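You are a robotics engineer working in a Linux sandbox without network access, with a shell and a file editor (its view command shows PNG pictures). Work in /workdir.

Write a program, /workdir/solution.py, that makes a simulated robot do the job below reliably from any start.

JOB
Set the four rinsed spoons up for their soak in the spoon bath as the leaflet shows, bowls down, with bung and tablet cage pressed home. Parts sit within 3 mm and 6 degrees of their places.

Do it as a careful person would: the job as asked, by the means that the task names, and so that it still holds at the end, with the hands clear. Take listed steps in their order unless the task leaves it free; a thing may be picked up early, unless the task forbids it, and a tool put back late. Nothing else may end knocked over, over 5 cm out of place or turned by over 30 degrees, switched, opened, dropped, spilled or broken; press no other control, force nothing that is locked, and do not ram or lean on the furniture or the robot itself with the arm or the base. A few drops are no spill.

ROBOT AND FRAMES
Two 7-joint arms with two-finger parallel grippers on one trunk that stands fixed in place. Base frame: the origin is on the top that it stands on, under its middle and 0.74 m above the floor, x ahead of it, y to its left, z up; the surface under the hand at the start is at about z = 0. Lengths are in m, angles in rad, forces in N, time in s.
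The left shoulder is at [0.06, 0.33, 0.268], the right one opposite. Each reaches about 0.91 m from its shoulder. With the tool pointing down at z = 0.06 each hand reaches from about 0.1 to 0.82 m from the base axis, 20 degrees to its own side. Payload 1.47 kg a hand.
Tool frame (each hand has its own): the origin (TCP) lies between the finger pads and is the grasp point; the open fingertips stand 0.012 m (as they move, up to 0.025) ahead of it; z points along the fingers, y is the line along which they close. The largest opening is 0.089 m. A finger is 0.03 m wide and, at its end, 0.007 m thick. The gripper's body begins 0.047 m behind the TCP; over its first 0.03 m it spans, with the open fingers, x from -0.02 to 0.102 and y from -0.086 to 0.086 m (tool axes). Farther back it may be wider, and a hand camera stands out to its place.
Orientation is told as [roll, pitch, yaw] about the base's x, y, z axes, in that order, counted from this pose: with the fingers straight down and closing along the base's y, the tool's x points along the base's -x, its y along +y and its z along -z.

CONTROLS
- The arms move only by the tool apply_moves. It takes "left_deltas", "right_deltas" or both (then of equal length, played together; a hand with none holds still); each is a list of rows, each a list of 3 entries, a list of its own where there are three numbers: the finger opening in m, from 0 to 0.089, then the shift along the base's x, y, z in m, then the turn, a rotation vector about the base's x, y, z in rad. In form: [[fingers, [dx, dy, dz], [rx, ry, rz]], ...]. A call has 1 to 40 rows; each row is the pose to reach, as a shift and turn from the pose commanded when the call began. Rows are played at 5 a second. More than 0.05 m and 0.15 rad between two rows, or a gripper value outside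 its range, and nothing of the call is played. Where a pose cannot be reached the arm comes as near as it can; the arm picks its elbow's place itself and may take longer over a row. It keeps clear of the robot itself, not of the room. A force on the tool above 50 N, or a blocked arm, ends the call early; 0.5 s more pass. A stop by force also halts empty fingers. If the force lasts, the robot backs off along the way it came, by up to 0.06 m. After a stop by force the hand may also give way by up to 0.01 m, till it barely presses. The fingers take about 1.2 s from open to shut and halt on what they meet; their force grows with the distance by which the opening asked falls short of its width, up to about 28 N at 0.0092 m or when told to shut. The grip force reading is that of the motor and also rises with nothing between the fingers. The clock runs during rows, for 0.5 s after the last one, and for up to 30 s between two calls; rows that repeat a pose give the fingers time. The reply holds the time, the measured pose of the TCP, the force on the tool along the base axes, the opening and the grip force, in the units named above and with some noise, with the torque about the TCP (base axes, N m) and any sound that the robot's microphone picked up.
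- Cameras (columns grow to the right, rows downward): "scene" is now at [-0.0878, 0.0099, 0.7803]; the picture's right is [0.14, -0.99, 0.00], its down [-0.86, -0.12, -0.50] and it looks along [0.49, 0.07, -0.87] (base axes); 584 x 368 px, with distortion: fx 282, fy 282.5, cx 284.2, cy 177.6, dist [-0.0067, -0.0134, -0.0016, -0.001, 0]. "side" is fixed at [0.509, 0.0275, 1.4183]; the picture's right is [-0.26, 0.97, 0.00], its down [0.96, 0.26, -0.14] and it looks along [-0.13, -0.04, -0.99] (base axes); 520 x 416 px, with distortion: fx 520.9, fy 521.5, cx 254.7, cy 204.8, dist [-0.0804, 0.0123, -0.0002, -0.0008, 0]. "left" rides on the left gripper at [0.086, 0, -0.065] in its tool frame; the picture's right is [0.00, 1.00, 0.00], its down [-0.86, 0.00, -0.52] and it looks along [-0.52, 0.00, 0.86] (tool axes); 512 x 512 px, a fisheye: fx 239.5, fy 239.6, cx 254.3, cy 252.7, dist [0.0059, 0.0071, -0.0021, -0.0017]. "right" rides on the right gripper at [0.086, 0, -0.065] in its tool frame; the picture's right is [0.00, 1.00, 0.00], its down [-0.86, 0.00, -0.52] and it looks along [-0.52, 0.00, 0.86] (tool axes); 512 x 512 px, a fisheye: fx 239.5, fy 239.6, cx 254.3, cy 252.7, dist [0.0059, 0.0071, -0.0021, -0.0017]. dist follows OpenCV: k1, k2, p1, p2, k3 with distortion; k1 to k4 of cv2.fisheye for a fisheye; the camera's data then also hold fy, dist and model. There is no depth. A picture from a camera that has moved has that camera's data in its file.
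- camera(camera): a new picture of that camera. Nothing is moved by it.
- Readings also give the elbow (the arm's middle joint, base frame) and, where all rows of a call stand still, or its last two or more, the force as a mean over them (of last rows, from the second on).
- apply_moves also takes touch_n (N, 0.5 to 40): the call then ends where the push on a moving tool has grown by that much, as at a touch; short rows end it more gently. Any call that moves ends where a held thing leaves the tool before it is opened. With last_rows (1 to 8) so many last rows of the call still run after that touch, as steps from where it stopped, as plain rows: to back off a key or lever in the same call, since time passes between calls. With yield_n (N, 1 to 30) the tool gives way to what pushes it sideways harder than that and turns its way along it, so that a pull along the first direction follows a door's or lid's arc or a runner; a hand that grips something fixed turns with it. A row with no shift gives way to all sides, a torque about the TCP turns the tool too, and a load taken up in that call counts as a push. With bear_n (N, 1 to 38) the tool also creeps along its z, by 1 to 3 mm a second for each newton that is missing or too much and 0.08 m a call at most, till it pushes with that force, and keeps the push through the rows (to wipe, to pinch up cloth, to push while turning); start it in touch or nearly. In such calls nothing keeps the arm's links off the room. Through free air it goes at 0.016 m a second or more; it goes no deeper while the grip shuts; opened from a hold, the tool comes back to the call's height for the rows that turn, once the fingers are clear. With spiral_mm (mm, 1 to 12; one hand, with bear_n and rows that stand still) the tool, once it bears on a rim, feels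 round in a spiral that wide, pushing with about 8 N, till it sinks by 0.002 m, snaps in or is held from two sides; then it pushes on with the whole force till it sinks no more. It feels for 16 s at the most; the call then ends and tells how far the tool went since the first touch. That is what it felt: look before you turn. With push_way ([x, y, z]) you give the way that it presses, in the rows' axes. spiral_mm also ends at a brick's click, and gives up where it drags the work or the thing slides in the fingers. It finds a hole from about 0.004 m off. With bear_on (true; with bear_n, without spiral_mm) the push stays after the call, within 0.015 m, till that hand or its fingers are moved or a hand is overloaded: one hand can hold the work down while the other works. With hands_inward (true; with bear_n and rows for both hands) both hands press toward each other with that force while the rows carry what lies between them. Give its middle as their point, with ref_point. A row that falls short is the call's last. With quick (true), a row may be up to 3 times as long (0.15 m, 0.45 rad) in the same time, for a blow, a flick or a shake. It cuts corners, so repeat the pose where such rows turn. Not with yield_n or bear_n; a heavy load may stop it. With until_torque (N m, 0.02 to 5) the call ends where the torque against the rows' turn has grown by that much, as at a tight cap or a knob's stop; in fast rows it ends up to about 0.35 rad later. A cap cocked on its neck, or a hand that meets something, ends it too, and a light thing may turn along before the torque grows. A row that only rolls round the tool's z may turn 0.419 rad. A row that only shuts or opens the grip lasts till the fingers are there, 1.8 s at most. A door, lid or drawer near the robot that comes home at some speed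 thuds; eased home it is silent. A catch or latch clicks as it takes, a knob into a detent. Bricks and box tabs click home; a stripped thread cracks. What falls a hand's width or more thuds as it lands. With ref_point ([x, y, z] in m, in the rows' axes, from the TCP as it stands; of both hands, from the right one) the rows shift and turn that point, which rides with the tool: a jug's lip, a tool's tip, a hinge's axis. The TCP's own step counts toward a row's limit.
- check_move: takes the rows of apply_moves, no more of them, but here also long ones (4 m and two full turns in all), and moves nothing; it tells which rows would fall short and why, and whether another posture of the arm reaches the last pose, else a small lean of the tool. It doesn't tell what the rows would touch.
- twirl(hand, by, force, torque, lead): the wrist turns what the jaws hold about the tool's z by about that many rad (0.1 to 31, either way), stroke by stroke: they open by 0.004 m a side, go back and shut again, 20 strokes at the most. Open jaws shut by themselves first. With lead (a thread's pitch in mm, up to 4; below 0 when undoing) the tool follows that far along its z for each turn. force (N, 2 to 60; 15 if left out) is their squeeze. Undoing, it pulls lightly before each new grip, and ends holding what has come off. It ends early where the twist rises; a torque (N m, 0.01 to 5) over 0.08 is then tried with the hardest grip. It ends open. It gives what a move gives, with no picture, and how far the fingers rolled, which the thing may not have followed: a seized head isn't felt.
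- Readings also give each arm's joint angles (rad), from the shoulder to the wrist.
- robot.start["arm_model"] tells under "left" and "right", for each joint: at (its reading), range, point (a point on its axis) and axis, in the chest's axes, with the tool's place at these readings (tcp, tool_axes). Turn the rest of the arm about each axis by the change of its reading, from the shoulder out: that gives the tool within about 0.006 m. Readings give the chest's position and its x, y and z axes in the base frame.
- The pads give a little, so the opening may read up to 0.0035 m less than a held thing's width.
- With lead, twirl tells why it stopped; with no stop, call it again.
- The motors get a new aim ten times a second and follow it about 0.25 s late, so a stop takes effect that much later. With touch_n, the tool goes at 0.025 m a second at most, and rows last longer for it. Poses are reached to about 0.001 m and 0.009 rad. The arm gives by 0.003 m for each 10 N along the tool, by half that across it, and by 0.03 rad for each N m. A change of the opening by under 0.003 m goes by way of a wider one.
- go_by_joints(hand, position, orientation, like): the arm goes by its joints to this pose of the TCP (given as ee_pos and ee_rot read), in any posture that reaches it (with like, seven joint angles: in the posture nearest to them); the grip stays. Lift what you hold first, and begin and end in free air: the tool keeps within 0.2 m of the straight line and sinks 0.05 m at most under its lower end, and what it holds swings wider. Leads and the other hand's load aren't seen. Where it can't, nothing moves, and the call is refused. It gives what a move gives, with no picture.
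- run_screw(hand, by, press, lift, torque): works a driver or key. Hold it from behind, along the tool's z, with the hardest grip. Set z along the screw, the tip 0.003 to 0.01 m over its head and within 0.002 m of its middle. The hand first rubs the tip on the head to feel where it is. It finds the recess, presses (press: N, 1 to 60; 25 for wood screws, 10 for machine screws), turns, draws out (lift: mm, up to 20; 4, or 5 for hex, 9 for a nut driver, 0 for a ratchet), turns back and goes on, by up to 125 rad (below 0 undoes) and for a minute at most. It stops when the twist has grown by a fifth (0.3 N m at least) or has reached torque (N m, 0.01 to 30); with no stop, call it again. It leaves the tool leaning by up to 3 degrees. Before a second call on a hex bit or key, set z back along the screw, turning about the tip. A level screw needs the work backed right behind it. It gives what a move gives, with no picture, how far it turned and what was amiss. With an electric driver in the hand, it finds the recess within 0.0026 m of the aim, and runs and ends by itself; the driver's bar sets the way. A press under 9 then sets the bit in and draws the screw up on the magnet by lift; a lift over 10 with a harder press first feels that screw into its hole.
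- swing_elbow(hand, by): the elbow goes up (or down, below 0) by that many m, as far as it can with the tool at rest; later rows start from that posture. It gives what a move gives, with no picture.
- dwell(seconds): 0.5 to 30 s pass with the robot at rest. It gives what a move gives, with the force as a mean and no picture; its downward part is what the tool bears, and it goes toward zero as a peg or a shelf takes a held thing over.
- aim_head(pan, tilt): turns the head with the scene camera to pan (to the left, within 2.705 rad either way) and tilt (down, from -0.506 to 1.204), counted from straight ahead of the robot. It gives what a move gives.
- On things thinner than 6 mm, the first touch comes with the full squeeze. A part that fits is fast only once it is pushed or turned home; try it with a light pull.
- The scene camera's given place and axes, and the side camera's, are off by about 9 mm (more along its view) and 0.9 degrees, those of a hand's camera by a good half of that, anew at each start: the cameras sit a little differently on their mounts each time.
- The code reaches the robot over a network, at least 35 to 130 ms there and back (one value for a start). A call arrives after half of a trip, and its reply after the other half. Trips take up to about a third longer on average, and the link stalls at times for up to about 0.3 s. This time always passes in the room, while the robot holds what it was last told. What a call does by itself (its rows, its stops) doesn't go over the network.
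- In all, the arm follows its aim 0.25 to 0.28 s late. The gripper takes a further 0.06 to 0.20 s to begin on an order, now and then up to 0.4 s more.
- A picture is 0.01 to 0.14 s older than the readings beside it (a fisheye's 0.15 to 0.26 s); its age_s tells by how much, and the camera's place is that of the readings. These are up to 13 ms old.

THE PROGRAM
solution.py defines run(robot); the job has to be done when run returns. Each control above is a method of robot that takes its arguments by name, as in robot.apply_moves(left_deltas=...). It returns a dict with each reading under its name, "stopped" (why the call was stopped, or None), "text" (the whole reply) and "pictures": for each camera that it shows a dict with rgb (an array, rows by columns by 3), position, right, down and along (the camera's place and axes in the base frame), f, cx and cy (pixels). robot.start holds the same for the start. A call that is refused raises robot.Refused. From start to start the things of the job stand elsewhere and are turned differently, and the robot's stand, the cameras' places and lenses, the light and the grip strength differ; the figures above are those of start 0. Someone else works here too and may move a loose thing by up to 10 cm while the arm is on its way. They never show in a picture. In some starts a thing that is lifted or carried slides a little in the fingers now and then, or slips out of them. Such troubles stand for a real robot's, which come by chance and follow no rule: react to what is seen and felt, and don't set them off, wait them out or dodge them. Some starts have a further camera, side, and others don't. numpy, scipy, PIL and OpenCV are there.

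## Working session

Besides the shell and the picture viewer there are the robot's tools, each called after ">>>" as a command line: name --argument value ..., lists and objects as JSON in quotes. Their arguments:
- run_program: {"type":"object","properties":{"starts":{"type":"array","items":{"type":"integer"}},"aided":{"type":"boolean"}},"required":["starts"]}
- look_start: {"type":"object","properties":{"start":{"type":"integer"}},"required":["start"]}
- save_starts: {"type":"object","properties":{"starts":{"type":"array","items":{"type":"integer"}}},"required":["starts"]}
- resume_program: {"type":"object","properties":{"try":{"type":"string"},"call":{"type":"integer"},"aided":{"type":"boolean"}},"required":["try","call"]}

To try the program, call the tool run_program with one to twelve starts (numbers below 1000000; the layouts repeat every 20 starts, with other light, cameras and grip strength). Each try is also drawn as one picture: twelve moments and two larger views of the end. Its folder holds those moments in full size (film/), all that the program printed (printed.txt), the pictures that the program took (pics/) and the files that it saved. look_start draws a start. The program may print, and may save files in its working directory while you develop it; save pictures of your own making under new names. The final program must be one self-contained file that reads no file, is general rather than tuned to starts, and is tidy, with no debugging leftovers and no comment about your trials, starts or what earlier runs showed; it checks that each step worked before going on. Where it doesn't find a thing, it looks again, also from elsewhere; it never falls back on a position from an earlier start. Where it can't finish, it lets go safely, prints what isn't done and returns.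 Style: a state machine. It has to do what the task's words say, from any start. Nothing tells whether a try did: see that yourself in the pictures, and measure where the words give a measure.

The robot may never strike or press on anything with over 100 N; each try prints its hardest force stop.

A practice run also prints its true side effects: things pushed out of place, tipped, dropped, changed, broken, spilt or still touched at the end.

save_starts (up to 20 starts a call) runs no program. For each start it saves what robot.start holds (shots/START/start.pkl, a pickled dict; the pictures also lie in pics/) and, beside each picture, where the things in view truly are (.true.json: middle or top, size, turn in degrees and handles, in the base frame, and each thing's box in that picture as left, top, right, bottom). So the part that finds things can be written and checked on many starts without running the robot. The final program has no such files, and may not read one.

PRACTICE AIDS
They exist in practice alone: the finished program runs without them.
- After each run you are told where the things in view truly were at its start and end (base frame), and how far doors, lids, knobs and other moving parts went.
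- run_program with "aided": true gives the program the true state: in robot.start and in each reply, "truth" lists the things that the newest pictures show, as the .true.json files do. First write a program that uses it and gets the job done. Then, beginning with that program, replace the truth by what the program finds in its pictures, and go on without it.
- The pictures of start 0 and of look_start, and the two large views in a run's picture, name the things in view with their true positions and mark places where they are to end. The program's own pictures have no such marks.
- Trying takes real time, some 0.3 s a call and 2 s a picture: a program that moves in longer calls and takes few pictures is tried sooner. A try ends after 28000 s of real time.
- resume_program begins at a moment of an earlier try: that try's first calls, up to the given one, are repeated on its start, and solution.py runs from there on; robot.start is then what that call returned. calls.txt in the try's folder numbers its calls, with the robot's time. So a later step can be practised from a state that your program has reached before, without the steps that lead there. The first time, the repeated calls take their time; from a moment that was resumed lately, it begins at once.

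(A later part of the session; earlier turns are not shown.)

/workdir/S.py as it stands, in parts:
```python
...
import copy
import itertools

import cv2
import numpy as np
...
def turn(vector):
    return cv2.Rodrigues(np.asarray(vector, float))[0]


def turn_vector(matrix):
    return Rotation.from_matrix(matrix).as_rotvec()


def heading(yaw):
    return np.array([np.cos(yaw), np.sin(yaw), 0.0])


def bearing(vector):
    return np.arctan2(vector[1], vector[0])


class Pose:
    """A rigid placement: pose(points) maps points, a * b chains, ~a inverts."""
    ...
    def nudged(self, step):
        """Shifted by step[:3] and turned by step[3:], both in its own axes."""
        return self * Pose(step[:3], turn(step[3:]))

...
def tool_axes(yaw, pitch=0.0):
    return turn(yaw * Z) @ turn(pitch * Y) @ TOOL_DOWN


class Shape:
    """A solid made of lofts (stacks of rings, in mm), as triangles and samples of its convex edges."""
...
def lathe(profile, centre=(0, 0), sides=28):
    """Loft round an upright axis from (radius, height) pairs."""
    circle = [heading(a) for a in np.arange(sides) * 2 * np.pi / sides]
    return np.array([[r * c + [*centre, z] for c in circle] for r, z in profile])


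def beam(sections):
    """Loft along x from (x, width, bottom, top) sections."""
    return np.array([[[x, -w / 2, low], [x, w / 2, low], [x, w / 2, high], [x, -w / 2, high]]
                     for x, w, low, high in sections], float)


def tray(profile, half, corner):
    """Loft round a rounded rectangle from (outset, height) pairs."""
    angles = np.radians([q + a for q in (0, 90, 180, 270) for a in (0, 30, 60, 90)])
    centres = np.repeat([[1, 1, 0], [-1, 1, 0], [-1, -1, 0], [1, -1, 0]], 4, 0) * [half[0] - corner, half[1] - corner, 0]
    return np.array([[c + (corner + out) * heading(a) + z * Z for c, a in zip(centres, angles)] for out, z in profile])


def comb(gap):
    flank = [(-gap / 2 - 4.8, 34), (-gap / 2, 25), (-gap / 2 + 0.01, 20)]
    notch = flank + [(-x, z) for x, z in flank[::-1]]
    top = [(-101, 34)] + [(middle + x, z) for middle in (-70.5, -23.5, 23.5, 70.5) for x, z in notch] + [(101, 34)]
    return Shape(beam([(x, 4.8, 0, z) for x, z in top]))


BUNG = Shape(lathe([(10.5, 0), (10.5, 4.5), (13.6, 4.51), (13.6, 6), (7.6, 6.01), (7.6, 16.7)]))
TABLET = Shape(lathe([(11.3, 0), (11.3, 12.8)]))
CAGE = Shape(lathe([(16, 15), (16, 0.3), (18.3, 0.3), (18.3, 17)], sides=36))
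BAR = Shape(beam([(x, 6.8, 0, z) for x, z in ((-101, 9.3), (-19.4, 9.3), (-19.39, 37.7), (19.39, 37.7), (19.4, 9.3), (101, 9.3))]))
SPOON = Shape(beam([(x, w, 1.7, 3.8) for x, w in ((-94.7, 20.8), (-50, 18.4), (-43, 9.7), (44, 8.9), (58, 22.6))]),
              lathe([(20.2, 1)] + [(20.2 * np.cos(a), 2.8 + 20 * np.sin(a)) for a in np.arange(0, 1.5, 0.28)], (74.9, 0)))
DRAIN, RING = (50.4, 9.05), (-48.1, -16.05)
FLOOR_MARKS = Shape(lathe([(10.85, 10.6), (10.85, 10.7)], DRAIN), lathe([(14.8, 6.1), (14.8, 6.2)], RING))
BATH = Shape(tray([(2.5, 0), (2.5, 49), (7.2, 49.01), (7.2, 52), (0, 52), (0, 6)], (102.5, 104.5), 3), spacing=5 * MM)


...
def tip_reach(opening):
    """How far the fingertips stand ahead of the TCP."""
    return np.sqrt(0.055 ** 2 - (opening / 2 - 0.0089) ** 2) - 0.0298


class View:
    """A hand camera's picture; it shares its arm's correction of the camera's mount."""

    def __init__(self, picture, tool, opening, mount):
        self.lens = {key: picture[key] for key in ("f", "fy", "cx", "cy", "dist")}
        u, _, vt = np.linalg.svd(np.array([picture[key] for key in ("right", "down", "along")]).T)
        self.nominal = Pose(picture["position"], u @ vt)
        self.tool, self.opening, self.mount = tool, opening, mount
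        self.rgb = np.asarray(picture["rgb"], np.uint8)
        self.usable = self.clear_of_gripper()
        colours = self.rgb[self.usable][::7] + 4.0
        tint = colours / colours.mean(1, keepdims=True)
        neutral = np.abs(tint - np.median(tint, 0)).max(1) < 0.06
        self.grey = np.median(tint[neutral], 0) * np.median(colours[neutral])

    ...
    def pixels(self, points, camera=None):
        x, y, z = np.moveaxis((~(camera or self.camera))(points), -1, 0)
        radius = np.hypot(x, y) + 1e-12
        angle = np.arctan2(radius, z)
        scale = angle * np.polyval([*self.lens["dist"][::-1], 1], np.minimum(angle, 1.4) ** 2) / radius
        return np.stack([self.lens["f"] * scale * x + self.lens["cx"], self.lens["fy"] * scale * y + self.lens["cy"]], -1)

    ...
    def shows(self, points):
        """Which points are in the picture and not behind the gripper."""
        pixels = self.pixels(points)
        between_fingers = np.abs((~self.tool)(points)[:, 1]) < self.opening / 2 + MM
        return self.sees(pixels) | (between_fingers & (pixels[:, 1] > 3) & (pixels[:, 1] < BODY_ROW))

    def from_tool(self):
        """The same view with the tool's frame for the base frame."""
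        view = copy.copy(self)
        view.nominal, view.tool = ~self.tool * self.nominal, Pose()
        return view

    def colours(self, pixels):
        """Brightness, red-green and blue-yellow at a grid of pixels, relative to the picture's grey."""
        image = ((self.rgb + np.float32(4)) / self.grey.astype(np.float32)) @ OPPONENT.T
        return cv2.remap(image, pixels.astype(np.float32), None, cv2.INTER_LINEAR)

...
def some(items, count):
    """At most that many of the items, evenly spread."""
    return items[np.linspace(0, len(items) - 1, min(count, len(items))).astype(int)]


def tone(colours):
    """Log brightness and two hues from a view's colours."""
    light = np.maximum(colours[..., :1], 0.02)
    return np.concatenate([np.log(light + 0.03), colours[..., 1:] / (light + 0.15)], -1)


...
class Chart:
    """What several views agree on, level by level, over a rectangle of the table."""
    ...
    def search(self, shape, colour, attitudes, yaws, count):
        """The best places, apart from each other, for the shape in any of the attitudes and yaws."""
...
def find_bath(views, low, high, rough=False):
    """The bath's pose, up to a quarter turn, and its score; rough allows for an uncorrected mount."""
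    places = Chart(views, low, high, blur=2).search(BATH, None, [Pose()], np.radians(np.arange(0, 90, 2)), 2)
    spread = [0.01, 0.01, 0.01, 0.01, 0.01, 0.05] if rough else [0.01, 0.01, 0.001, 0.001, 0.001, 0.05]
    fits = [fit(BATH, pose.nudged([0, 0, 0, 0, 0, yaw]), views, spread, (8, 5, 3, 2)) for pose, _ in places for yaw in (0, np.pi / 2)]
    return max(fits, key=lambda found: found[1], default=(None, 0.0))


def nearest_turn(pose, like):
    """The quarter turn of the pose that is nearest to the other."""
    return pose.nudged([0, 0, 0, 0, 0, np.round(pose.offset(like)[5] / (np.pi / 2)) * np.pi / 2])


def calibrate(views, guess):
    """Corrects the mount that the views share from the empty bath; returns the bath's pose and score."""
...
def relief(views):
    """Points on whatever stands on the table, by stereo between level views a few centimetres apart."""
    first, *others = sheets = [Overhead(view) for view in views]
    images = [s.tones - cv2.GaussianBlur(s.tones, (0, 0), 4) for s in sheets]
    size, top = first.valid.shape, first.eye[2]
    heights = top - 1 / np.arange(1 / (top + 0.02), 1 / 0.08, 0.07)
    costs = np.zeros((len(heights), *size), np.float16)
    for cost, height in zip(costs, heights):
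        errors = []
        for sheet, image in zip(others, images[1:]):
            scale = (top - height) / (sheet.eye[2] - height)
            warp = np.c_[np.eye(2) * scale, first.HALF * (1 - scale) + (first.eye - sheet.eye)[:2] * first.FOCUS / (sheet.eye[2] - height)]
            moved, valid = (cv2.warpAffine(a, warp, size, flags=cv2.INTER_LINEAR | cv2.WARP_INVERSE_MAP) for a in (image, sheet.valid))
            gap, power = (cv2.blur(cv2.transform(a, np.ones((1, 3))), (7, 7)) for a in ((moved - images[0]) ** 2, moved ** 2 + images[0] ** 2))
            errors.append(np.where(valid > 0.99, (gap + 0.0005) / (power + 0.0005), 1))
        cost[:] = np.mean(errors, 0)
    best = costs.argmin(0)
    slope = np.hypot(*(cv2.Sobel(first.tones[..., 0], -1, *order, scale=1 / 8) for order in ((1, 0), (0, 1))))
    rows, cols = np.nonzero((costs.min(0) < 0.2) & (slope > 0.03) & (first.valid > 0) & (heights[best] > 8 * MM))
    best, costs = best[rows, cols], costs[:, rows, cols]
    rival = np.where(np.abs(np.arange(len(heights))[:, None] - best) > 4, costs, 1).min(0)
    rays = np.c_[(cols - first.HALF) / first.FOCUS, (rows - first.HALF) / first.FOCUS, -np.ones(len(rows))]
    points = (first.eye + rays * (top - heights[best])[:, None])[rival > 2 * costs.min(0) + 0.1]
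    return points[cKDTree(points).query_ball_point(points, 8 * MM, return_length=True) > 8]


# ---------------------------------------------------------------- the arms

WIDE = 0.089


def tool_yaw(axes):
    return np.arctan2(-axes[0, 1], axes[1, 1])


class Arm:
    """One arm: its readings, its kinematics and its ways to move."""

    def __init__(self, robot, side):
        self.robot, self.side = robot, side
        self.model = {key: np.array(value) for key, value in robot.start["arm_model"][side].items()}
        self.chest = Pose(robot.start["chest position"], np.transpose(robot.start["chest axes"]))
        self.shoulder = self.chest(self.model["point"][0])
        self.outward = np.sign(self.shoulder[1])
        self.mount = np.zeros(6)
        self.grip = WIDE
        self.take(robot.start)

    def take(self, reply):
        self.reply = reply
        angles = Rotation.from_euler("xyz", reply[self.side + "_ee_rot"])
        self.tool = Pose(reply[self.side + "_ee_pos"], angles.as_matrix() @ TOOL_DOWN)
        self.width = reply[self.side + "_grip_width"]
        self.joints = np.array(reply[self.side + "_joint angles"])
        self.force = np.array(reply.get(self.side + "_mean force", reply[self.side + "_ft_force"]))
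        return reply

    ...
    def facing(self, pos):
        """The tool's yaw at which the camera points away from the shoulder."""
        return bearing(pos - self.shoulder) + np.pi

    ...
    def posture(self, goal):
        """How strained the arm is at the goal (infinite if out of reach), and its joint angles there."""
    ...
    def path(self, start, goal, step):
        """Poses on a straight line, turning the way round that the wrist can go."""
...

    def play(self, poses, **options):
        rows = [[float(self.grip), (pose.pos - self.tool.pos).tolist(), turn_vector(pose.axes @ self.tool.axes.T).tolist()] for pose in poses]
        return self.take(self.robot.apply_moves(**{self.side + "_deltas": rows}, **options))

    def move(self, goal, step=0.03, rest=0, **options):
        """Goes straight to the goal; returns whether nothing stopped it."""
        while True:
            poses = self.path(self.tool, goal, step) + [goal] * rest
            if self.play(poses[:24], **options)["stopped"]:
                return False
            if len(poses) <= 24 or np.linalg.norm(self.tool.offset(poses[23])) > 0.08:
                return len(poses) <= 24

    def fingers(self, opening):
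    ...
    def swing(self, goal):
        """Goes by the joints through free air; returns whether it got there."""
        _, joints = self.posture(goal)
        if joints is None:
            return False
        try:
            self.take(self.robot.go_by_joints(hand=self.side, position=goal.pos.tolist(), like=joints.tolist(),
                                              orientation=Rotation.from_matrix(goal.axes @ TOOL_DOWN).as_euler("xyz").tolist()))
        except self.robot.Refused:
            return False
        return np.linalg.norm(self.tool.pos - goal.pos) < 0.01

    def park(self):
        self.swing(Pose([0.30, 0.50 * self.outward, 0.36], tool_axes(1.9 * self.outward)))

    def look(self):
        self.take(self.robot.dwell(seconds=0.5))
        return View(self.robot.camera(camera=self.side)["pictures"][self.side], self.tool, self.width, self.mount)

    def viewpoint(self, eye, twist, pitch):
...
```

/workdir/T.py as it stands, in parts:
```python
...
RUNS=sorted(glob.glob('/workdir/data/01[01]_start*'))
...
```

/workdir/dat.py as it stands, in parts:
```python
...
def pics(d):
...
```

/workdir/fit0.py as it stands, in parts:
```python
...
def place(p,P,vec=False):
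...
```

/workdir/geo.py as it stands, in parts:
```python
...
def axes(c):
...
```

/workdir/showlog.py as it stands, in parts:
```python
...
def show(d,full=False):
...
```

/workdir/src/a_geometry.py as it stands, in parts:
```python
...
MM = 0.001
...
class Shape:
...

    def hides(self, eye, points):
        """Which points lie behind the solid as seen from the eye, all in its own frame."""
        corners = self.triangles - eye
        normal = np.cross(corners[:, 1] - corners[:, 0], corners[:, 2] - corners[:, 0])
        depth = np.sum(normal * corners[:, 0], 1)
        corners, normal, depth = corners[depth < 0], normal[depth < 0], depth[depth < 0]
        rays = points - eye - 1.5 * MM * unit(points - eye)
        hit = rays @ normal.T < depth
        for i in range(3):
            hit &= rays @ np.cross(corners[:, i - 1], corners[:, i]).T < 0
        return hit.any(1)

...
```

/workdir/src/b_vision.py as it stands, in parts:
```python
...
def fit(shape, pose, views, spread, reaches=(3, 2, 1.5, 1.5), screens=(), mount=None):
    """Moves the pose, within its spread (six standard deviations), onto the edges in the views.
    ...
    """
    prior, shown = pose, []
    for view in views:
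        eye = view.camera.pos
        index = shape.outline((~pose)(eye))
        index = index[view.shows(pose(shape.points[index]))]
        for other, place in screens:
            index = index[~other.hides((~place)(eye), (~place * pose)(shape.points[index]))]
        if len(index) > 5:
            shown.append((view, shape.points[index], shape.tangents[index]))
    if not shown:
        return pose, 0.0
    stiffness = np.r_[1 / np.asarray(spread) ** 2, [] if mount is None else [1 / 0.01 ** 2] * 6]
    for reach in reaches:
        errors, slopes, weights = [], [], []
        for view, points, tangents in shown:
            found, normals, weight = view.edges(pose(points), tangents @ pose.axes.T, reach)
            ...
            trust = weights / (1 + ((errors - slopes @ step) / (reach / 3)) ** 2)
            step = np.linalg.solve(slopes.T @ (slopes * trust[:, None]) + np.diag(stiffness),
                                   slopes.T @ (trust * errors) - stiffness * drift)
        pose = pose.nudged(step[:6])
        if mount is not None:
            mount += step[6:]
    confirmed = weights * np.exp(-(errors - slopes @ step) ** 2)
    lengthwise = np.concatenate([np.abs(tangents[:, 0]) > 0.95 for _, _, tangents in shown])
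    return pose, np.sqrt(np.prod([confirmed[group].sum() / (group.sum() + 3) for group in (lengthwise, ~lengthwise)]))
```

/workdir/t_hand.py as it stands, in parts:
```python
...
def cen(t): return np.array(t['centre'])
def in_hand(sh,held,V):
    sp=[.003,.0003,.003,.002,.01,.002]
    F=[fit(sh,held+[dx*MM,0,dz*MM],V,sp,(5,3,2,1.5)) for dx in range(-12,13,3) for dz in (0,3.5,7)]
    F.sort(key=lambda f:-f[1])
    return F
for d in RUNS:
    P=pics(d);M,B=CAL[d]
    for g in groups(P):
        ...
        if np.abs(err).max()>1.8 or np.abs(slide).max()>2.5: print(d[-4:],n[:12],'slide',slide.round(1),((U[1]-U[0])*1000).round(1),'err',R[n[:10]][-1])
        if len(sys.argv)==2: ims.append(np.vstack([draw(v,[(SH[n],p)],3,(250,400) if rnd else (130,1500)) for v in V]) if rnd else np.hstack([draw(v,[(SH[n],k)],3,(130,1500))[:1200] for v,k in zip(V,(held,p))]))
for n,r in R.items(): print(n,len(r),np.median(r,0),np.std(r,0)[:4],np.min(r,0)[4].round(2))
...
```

View /workdir/pics/a.png

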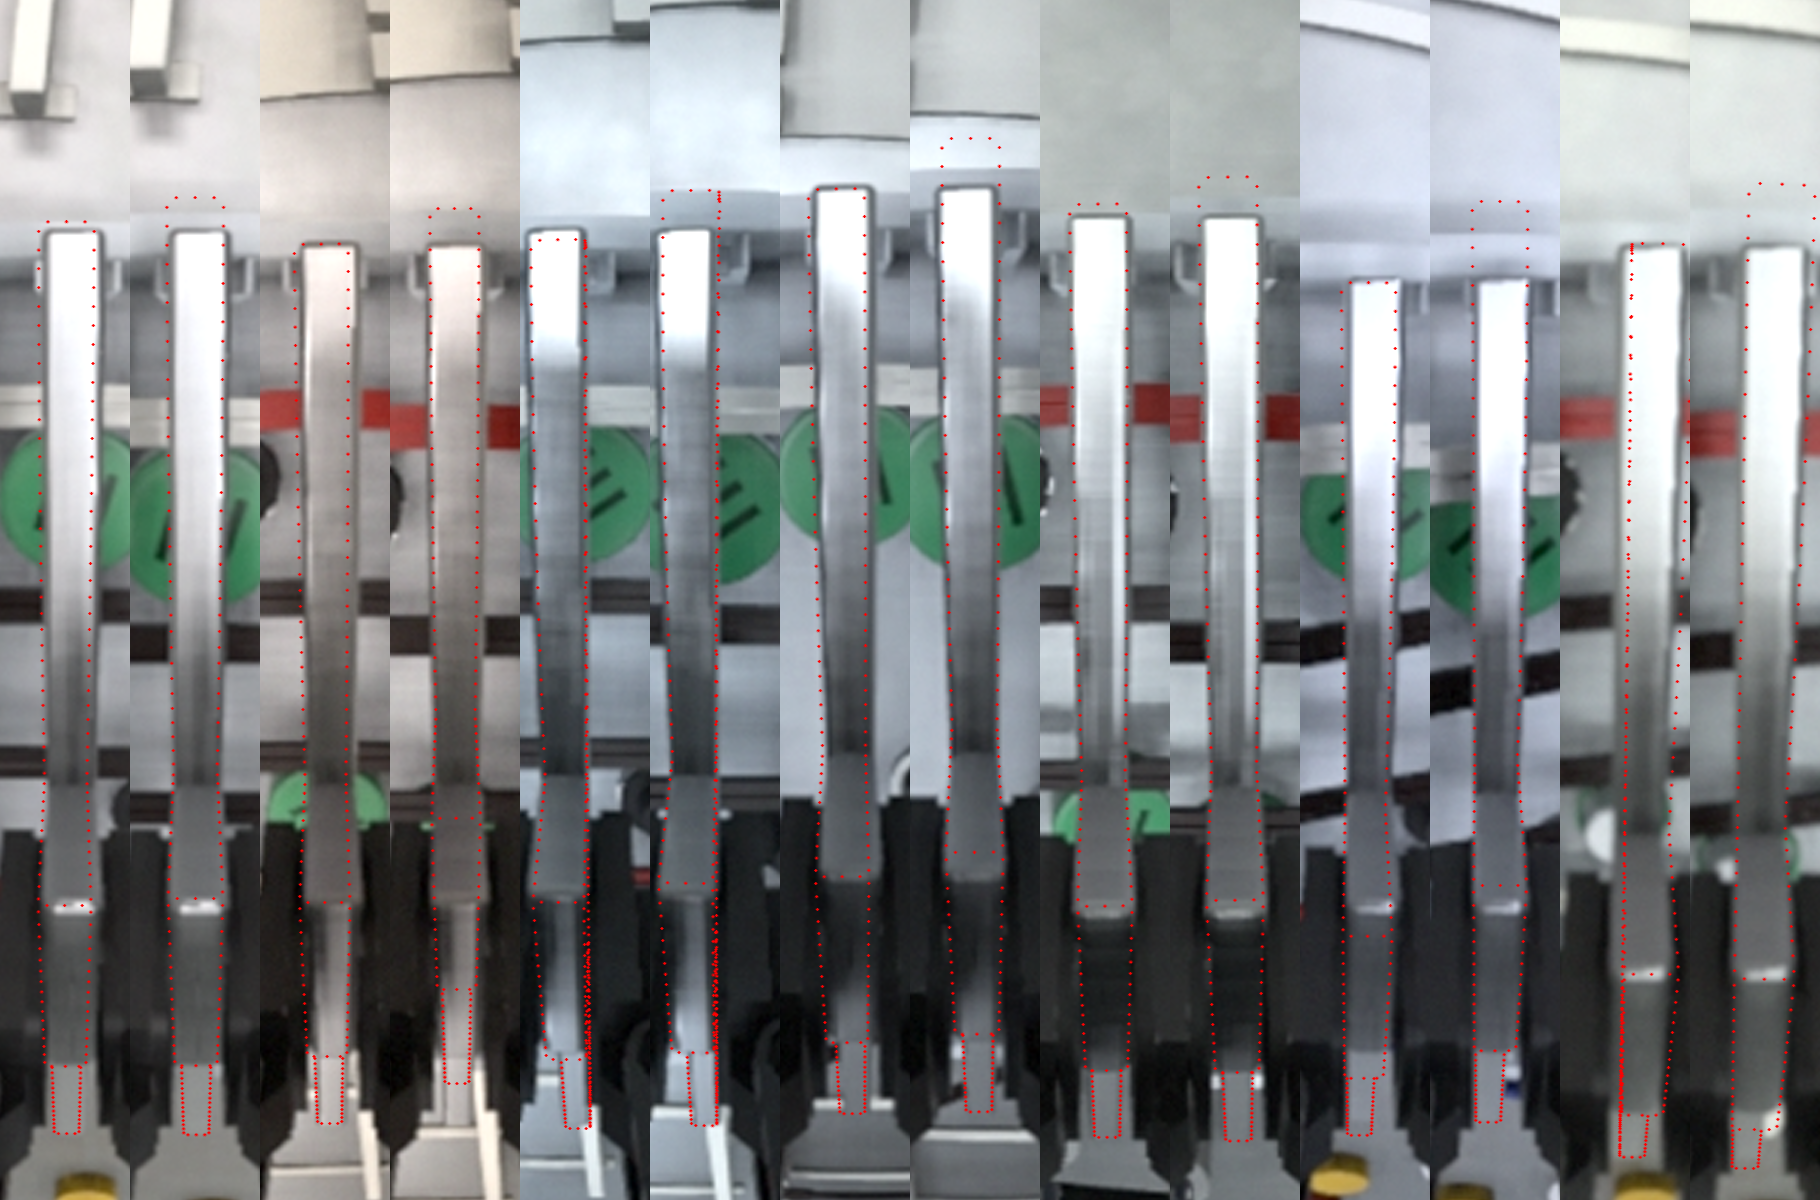

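```bash
cd /workdir && python3 - <<'E'
s=open('src/b_vision.py').read()
s=s.replace("""    return pose, np.sqrt(np.prod([confirmed[group].sum() / (group.sum() + 3) for group in (lengthwise, ~lengthwise)]))
""","""    shares = [confirmed[group].sum() / (group.sum() + 3) for group in (lengthwise, ~lengthwise) if group.sum() > 5]
    return pose, np.prod(shares) ** (1 / len(shares)) if shares else 0.0
""").replace("if len(index) > 5:","if len(index) > 2:")
open('src/b_vision.py','w').write(s)
s=open('src/a_geometry.py').read()
s=s.replace('''    def hides(self, eye, points):''','''    def across(self, direction):
        """The same solid with only those edges that run roughly in this direction."""
        shape, keep = copy.copy(self), np.abs(self.tangents @ direction) > 0.8
        shape.points, shape.tangents, shape.faces, shape.sharp = self.points[keep], self.tangents[keep], self.faces[:, keep], self.sharp[keep]
        return shape

    def hides(self, eye, points):''')
open('src/a_geometry.py','w').write(s)
s=open('t_hand.py').read()
a=s.index('def in_hand');b=s.index('for d in RUNS')
s=s[:a]+'''def in_hand(sh,held,V):
    sh=sh.across(held.axes[1]);sp=[.0007,.0002,.0005,.001,.007,.001]
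    S=[(0,0,1)]+[(dx,0,.85) for dx in range(-14,15,2) if dx]+[(0,dz,.85) for dz in range(2,11,2)]+[(dx,dz,.7) for dx in range(-10,11,2) for dz in (4,7) if dx]
    F=[(p,q*w) for dx,dz,w in S for p,q in [fit(sh,held+[dx*MM,0,dz*MM],V,sp,(3,2,2))]]
    F.sort(key=lambda f:-f[1])
    return F
'''+s[b:]
open('t_hand.py','w').write(s)
E
python3 t_hand.py bung tablet comb spoon bar
```

```text
art2 drain bung slide [ 0.2 -1.  -0.4] [-0.4 -0.1  0.2] err [-2.97  0.17  1.26 -0.06  0.36  0.35  1.17]
art2 blue comb slide [-0.5 -0.3  4.2] [ 0.4 -0.4 -0.4] err [0.16 0.1  0.17 0.03 0.29 0.14 1.15]
art2 brown dosing slide [ 4.9 -0.7 -1.2] [-0.8 -0.  -0.3] err [ 2.25  0.41  1.17 -0.54  0.48  0.42  1.19]
art2 red dosing s slide [-7.8  0.4 -0.6] [0.5 0.  0.4] err [-1.02 -0.29 -0.13  0.55  0.49  0.3   1.17]
rt14 steel weight slide [ 0.1  0.8 -0.4] [-0.3  0.4  0.1] err [2.01 0.03 0.44 0.05 0.3  0.15 1.16]
art6 sterilising  slide [-0.9  1.   0.6] [ 0.6  0.4 -0.2] err [-2.61 -0.27 -0.06  0.18  0.38  0.29  1.16]
art6 tablet cage slide [-0.6  0.4  7.3] [-0.2 -0.2  0.3] err [ 1.    0.2   0.62 -0.36  0.55  0.4   1.18]
art6 brown dosing slide [-11.4   0.1  -0.9] [-0.1 -0.7 -0.7] err [-0.96  0.15  0.27 -0.25  0.5   0.13  1.16]
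art6 steel weight slide [-0.2 -0.   4.3] [-0.1  0.3 -0. ] err [ 0.42 -0.23  1.27  0.61  0.3   0.24  1.16]
art7 sterilising  slide [-0.3  0.3  0.2] [-0.1 -0.8 -0.4] err [-5.46  0.28  3.95  0.16  0.35  0.33  1.19]
art7 white dosing slide [-3.3 -0.1  1.5] [-0.3  0.2  0.4] err [-0.71 -0.16 -1.62  1.01  0.57  0.34  1.18]
art7 brown dosing slide [-4.7  0.3 -0.1] [-0.2  0.4  0.5] err [-0.59 -0.13 -0.8  -0.2   0.51  0.34  0.9 ]
drain bung 7 [-0.28  0.17  0.8  -0.03  0.43  0.3   1.14] [1.15 0.31 0.33 0.16] 0.31
sterilisin 7 [-1.38 -0.27  0.16  0.18  0.35  0.32  1.15] [2.   0.26 1.45 0.2 ] 0.27
tablet cag 6 [ 0.25 -0.12 -0.22 -0.12  0.55  0.3   1.15] [0.68 0.27 0.5  0.25] 0.45
blue comb 7 [ 0.16 -0.04  0.17  0.12  0.29  0.1   1.15] [0.57 0.26 0.36 0.25] 0.21
white comb 7 [ 0.39 -0.29  0.21  0.01  0.38  0.23  1.15] [0.83 0.38 0.38 0.22] 0.22
white dosi 8 [-0.57  0.23 -0.29  0.48  0.42  0.28  1.17] [0.48 0.28 0.58 0.59] 0.32
brown dosi 14 [-0.49  0.23  0.01 -0.    0.59  0.36  1.16] [0.87 0.19 0.59 0.37] 0.45
red dosing 8 [-0.79  0.33  0.2   0.56  0.56  0.31  1.17] [0.62 0.38 0.35 0.26] 0.46
steel weig 7 [-0.17 -0.23  0.42  0.24  0.35  0.22  1.16] [0.99 0.25 0.48 0.22] 0.3
```

```bash
cd /workdir && sed -i 's/np.vstack(\[draw(v,\[(SH\[n\],p)\],3,(250,400) if rnd else (130,1500)) for v in V\])/np.vstack([draw(v,[(SH[n],k)],4,(280,400)) for v,k in zip(V,(held,p))])/' t_hand.py && python3 t_hand.py sterilis
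```

```text
art6 sterilising  slide [-0.9  1.   0.6] [ 0.6  0.4 -0.2] err [-2.61 -0.27 -0.06  0.18  0.38  0.29  0.9 ]
art7 sterilising  slide [-0.3  0.3  0.2] [-0.1 -0.8 -0.4] err [-5.46  0.28  3.95  0.16  0.35  0.33  0.89]
sterilisin 7 [-1.38 -0.27  0.16  0.18  0.35  0.32  0.9 ] [2.   0.26 1.45 0.2 ] 0.27
```

View /workdir/pics/a.png

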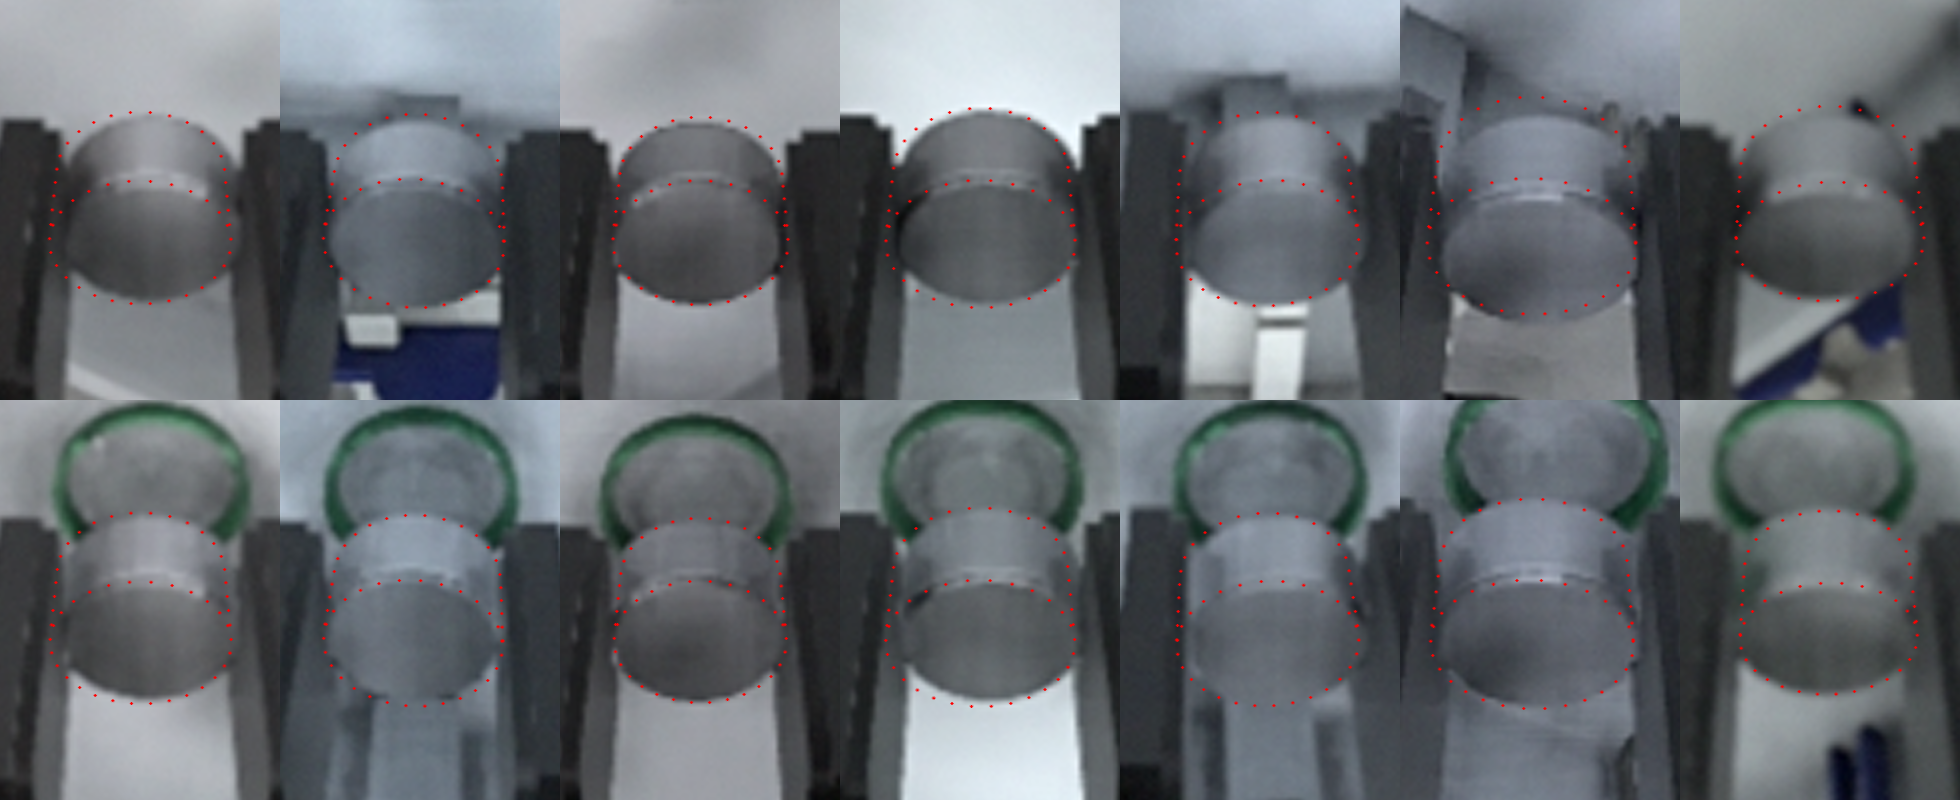

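```bash
cd /workdir && python3 - <<'E'
s=open('src/a_geometry.py').read()
s=s.replace("TABLET = Shape(lathe([(11.3, 0), (11.3, 12.8)]))","TABLET = Shape(lathe([(11.0, 0.2), (11.0, 12.6)]))")
s=s.replace("beam([(x, 6.8, 0, z)","beam([(x, 7.3, 0, z)")
s=s.replace('''FLOOR_MARKS = Shape(lathe([(10.85, 10.6), (10.85, 10.7)], DRAIN), lathe([(14.8, 6.1), (14.8, 6.2)], RING))
BATH = Shape(tray([(2.5, 0), (2.5, 49), (7.2, 49.01), (7.2, 52), (0, 52), (0, 6)], (102.5, 104.5), 3), spacing=5 * MM)
''','''MARKS = lathe([(10.85, 10.6), (10.85, 10.7)], DRAIN), lathe([(14.8, 6.1), (14.8, 6.2)], RING)
WALLS = tray([(2.5, 0), (2.5, 49), (7.2, 49.01), (7.2, 52), (0, 52), (0, 6)], (102.5, 104.5), 3)
FLOOR_MARKS, BATH, MARKED_BATH = Shape(*MARKS), Shape(WALLS, spacing=5 * MM), Shape(WALLS, *MARKS, spacing=3.5 * MM)
GUIDES = np.array([[x, y + side, 45] for x in (-98, -94, 94, 98) for y in (33, -17, -67) for side in (-6, 0, 6)]) * MM
''')
s=s.replace("import itertools\n","import itertools\nfrom dataclasses import dataclass, field\n")
open('src/a_geometry.py','w').write(s)

s=open('src/b_vision.py').read()
s=s.replace('''    def from_tool(self):
        """The same view with the tool's frame for the base frame."""
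        view = copy.copy(self)
        view.nominal, view.tool = ~self.tool * self.nominal, Pose()
        return view
''','''    def mapped(self, change):
        """The same view with its camera and tool carried over into another frame."""
        view = copy.copy(self)
        view.nominal, view.tool = change * self.nominal, change * self.tool
        return view
''')
s=s.replace("def __init__(self, picture, tool, opening, mount):","def __init__(self, picture, tool, opening, mount):")
open('src/b_vision.py','w').write(s)

s=open('src/c_search.py').read()
a=s.index("    heights = top - 1 /");b=s.index("    costs = np.zeros")
s=s[:a]+"    nearness = np.arange(1 / (top + 0.03), 1 / 0.09, 0.09)\n    heights = top - 1 / nearness\n"+s[b:]
a=s.index("    best = costs.argmin(0)")
s=s[:a]+'''    slope = np.hypot(*(cv2.Sobel(first.tones[..., 0], -1, *order, scale=1 / 8) for order in ((1, 0), (0, 1))))
    rows, cols = np.nonzero((slope > 0.03) & (first.valid > 0))
    costs = costs[:, rows, cols]
    best = costs[1:-1].argmin(0) + 1
    below, least, above = (costs[best + step, np.arange(len(best))].astype(float) for step in (-1, 0, 1))
    rival = np.where(np.abs(np.arange(len(heights))[:, None] - best) > 3, costs, 1).min(0)
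    index = best + np.clip((below - above) / (2 * np.maximum(below - 2 * least + above, 1e-4)), -0.5, 0.5)
    rays = np.c_[(cols - first.HALF) / first.FOCUS, (rows - first.HALF) / first.FOCUS, -np.ones(len(rows))]
    points = first.eye + rays / np.interp(index, np.arange(len(heights)), nearness)[:, None]
    points = points[(least < 0.2) & (rival > 2 * least + 0.1) & (points[:, 2] > 8 * MM)]
    return points[cKDTree(points).query_ball_point(points, 8 * MM, return_length=True) > 12]
'''
open('src/c_search.py','w').write(s)

s=open('src/d_arm.py').read()
s=s.replace("        self.mount = np.zeros(6)\n","        self.mount, self.bias = np.zeros(6), np.zeros(3)\n")
s=s.replace('self.tool = Pose(reply[self.side + "_ee_pos"], angles','self.tool = Pose(reply[self.side + "_ee_pos"] - self.bias, angles')
s=s.replace("position=goal.pos.tolist()","position=(goal.pos + self.bias).tolist()")
s=s.replace('''        return View(self.robot.camera(camera=self.side)["pictures"][self.side], self.tool, self.width, self.mount)
''','''        picture = self.robot.camera(camera=self.side)["pictures"][self.side]
        return View(picture, self.tool + self.bias, self.width, self.mount).mapped(Pose(-self.bias))
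''')
s=s.replace('''    def play(self, poses, **options):
        rows = [[float(self.grip), (pose.pos - self.tool.pos).tolist(), turn_vector(pose.axes @ self.tool.axes.T).tolist()] for pose in poses]
        return self.take(self.robot.apply_moves(**{self.side + "_deltas": rows}, **options))
''','''    def rows(self, poses):
        return {self.side + "_deltas": [[float(self.grip), (pose.pos - self.tool.pos).tolist(),
                                         turn_vector(pose.axes @ self.tool.axes.T).tolist()] for pose in poses]}

    def play(self, poses, **options):
        return self.take(self.robot.apply_moves(**self.rows(poses), **options))

    def can_reach(self, goal):
        """Whether the robot itself leaves room for the tool at the goal."""
        text = self.robot.check_move(**self.rows([goal]))["text"]
        return "fall short" not in text or "another posture" in text

    def at(self, goal, shift=3 * MM, angle=0.03):
        offset = self.tool.offset(goal)
        return np.linalg.norm(offset[:3]) < shift and np.linalg.norm(offset[3:]) < angle
''')
s=s.replace('''            if len(poses) <= 24 or np.linalg.norm(self.tool.offset(poses[23])) > 0.08:
                return len(poses) <= 24
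''','''            if len(poses) <= 24:
                return self.at(goal, 8 * MM, 0.06)
            if not self.at(poses[23], 8 * MM, 0.06):
                return False

    def settle(self, goal):
        """Goes to the goal as exactly as it can."""
        for _ in range(3):
            if self.at(goal, 0.5 * MM, 0.004) or not self.move(goal, 0.015, rest=1):
                break
        return self.at(goal)
''').replace('"""Goes straight to the goal; returns whether nothing stopped it."""','"""Goes straight to the goal; returns whether it got there unstopped."""')
s=s.replace("        return np.linalg.norm(self.tool.pos - goal.pos) < 0.01\n","        return self.at(goal, 8 * MM, 0.06)\n")
s=s.replace('''    def park(self):
        self.swing(Pose([0.30, 0.50 * self.outward, 0.36], tool_axes(1.9 * self.outward)))
''','''    def rise(self):
        """Draws back to above everything on the table."""
        if self.tool.pos[2] < HIGH - 0.03:
            self.move(backed(self.tool, HIGH))

    def park(self):
        rest = Pose([0.30, 0.50 * self.outward, 0.36], tool_axes(1.9 * self.outward))
        if not self.at(rest, 0.02, 0.2):
            self.rise()
            self.swing(rest)
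''')
s=s.replace("WIDE = 0.089\n","WIDE, HIGH = 0.089, 0.28\n")
s=s.replace('''class Arm:''','''def backed(tool, height):
    """The tool drawn back along its fingers, or nearly, until it is that high."""
    way = -tool.axes[:, 2] * [1, 1, 0] / max(-tool.axes[2, 2], 0.8) + Z
    rise = max(height - tool.pos[2], 0)
    return tool + (way * min(rise, 0.12) + Z * max(rise - 0.12, 0))


class Arm:''')
open('src/d_arm.py','w').write(s)
E
cat > src/e_parts.py <<'E'


# ---------------------------------------------------------------- the parts

WHITE, BLACK = [(0.1, -0.04, -0.08), (1, 0.04, 0.08)], [(-3, -0.05, -0.05), (-0.7, 0.05, 0.06)]
GREEN, BLUE = [(-0.8, -0.8, -0.2), (0.1, -0.4, 0.05)], [(-1.5, -0.1, 0.2), (-0.2, 0.05, 0.9)]
BROWN, RED = [(-3, 0, -0.1), (-0.7, 0.15, 0.03)], [(-1, 0.6, -0.7), (0, 1.3, -0.3)]
STEEL = [(-0.6, -0.04, -0.05), (1, 0.04, 0.06)]


@dataclass(eq=False)
class Part:
    """One thing to set into the bath. Sizes are in mm, in its own frame: x along it, z up from its foot."""
    name: str
    shape: Shape
    colour: list
    seat: tuple  # x, y, z and yaw in the bath's frame
    rests: tuple  # heights at which it stands at first
    holds: list  # x, fingertip height and width of each place to grip it
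    typical: float  # what a good sighting scores
    snaps: bool = False
    pose: Pose = None
    seated: bool = False
    tries: int = 0
    failed: list = field(default_factory=list)

    @property
    def round(self):
        return self.shape in (BUNG, TABLET, CAGE)

    @property
    def yaws(self):
        return [0.0] if self.round else np.radians(np.arange(0, 360, 3) if self.shape is SPOON else np.arange(0, 180, 2))

    def seats(self, bath):
        """All its poses in the bath that look like the leaflet."""
        count = 1 if self.shape is SPOON else 16 if self.shape in (BUNG, TABLET) else 2
        return [bath * Pose(np.array(self.seat[:3]) * MM, turn((self.seat[3] + n * 2 * np.pi / count) * Z)) for n in range(count)]

    def misplacement(self, pose, bath):
        """Distance and angle between the pose and its seat."""
        offset = min((seat.offset(pose) for seat in self.seats(bath)), key=lambda step: np.linalg.norm(step[3:]))
        return np.linalg.norm(offset[:3]), np.linalg.norm(offset[3:5 if self.round else 6])


def list_parts():
    """The parts in the leaflet's order."""
    comb_holds = [(x, 12, 4.7) for x in (0, -20, 20, -40, 40, -55, 55)]
    spoons = [("white spoon", WHITE, -70.5), ("first brown spoon", BROWN, -23.5), ("second brown spoon", BROWN, 23.5), ("red spoon", RED, 70.5)]
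    return [Part("bung", BUNG, BLACK, (*DRAIN, 7, 0), (0,), [(0, 8, 15.7)], 0.28, snaps=True),
            Part("tablet", TABLET, WHITE, (*RING, 6, 0), (0,), [(0, 5, 22.6)], 0.38),
            Part("tablet cage", CAGE, GREEN, (*RING, 6, 0), (0,), [(0, 4, 36.5)], 0.5, snaps=True),
            Part("blue comb", comb(12.4), BLUE, (0, 33, 6, 0), (0, 4), comb_holds, 0.15),
            Part("white comb", comb(22.7), WHITE, (0, -67, 6, 0), (0, 4), comb_holds, 0.13),
            *(Part(name, SPOON, colour, (x, -1.4, 25, np.pi / 2), (23, 0), [(12.5, -0.4, 9.1)], 0.26) for name, colour, x in spoons),
            Part("weight bar", BAR, STEEL, (0, -17, 31, 0), (0, 4), [(0, 14, 8.1), (-47, 2, 8.1), (47, 2, 8.1)], 0.17)]


def turned_to_slots(pose, views):
    """The cage's pose turned to match its slots, and how clearly they show."""
    grid = np.array([[[x, y, 17] for x in np.arange(-3, 4) * 3.25] for y in range(-6, 7, 3)]) * MM
    poses = [pose.nudged([0, 0, 0, 0, 0, yaw]) for yaw in np.radians(np.arange(0, 180, 1.5))]
    points = np.array([p(grid) for p in poses]).reshape(-1, 7, 3)
    stripes = np.array([1, -2, 2, -2, 2, -2, 1]) / 6
    contrasts = [(tone(view.colours(view.pixels(points)))[..., 0] @ stripes).reshape(len(poses), -1).mean(1)
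                 for view in views if view.shows(pose(grid[2])).all()] or [np.zeros(len(poses))]
    best = np.argmax(np.sum(contrasts, 0))
    return poses[best], np.max(contrasts, 0)[best]


def refine(part, pose, views, spread, screens=(), reaches=(4, 3, 2, 1.5)):
    """Fits the part to the nearest views; returns its pose and a score that also counts the cage's slots."""
    views = sorted(views, key=lambda view: np.linalg.norm(view.camera.pos - pose.pos))[:5]
    pose, score = fit(part.shape, pose, views, spread, reaches, screens)
    if part.shape is CAGE:
        pose, clarity = turned_to_slots(pose, views)
        score *= np.clip(clarity / 0.06, 0.2, 1)
    return pose, score


def sightings(part, chart, views, attitudes, spread, free):
    """Poses at which the part may lie, with a quality near 1 for a true one, the best first."""
    found = []
    places = [place for place in chart.search(part.shape, part.colour, attitudes, part.yaws, 40) if free(place[0])]
    for pose, agreement in places[:6]:
        pose, score = refine(part, pose, views, spread)
        found.append((score * agreement / part.typical, pose))
    return sorted(found, key=lambda sighting: -sighting[0])


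def slides(part, held, views):
    """Where the part may now sit in the fingers (in the tool's frame), the likeliest first."""
    views, ends = [view.mapped(~view.tool) for view in views], part.shape.across(held.axes[1])
    guesses = [(0, 0, 1.0)] + [(x, 0, 0.8) for x in range(-14, 15, 2) if x] + [(0, z, 0.8) for z in range(2, 11, 2)]
    if not part.round:
        guesses += [(x, z, 0.65) for x in range(-10, 11, 2) for z in (4, 7) if x]
    found = []
    for x, z, chance in guesses:
        pose, score = fit(ends, held + [x * MM, 0, z * MM], views, [7e-4, 7e-4 if part.round else 2e-4, 4e-4, 1e-3, 7e-3, 1e-3], (3, 2, 2))
        found.append((score * chance, pose))
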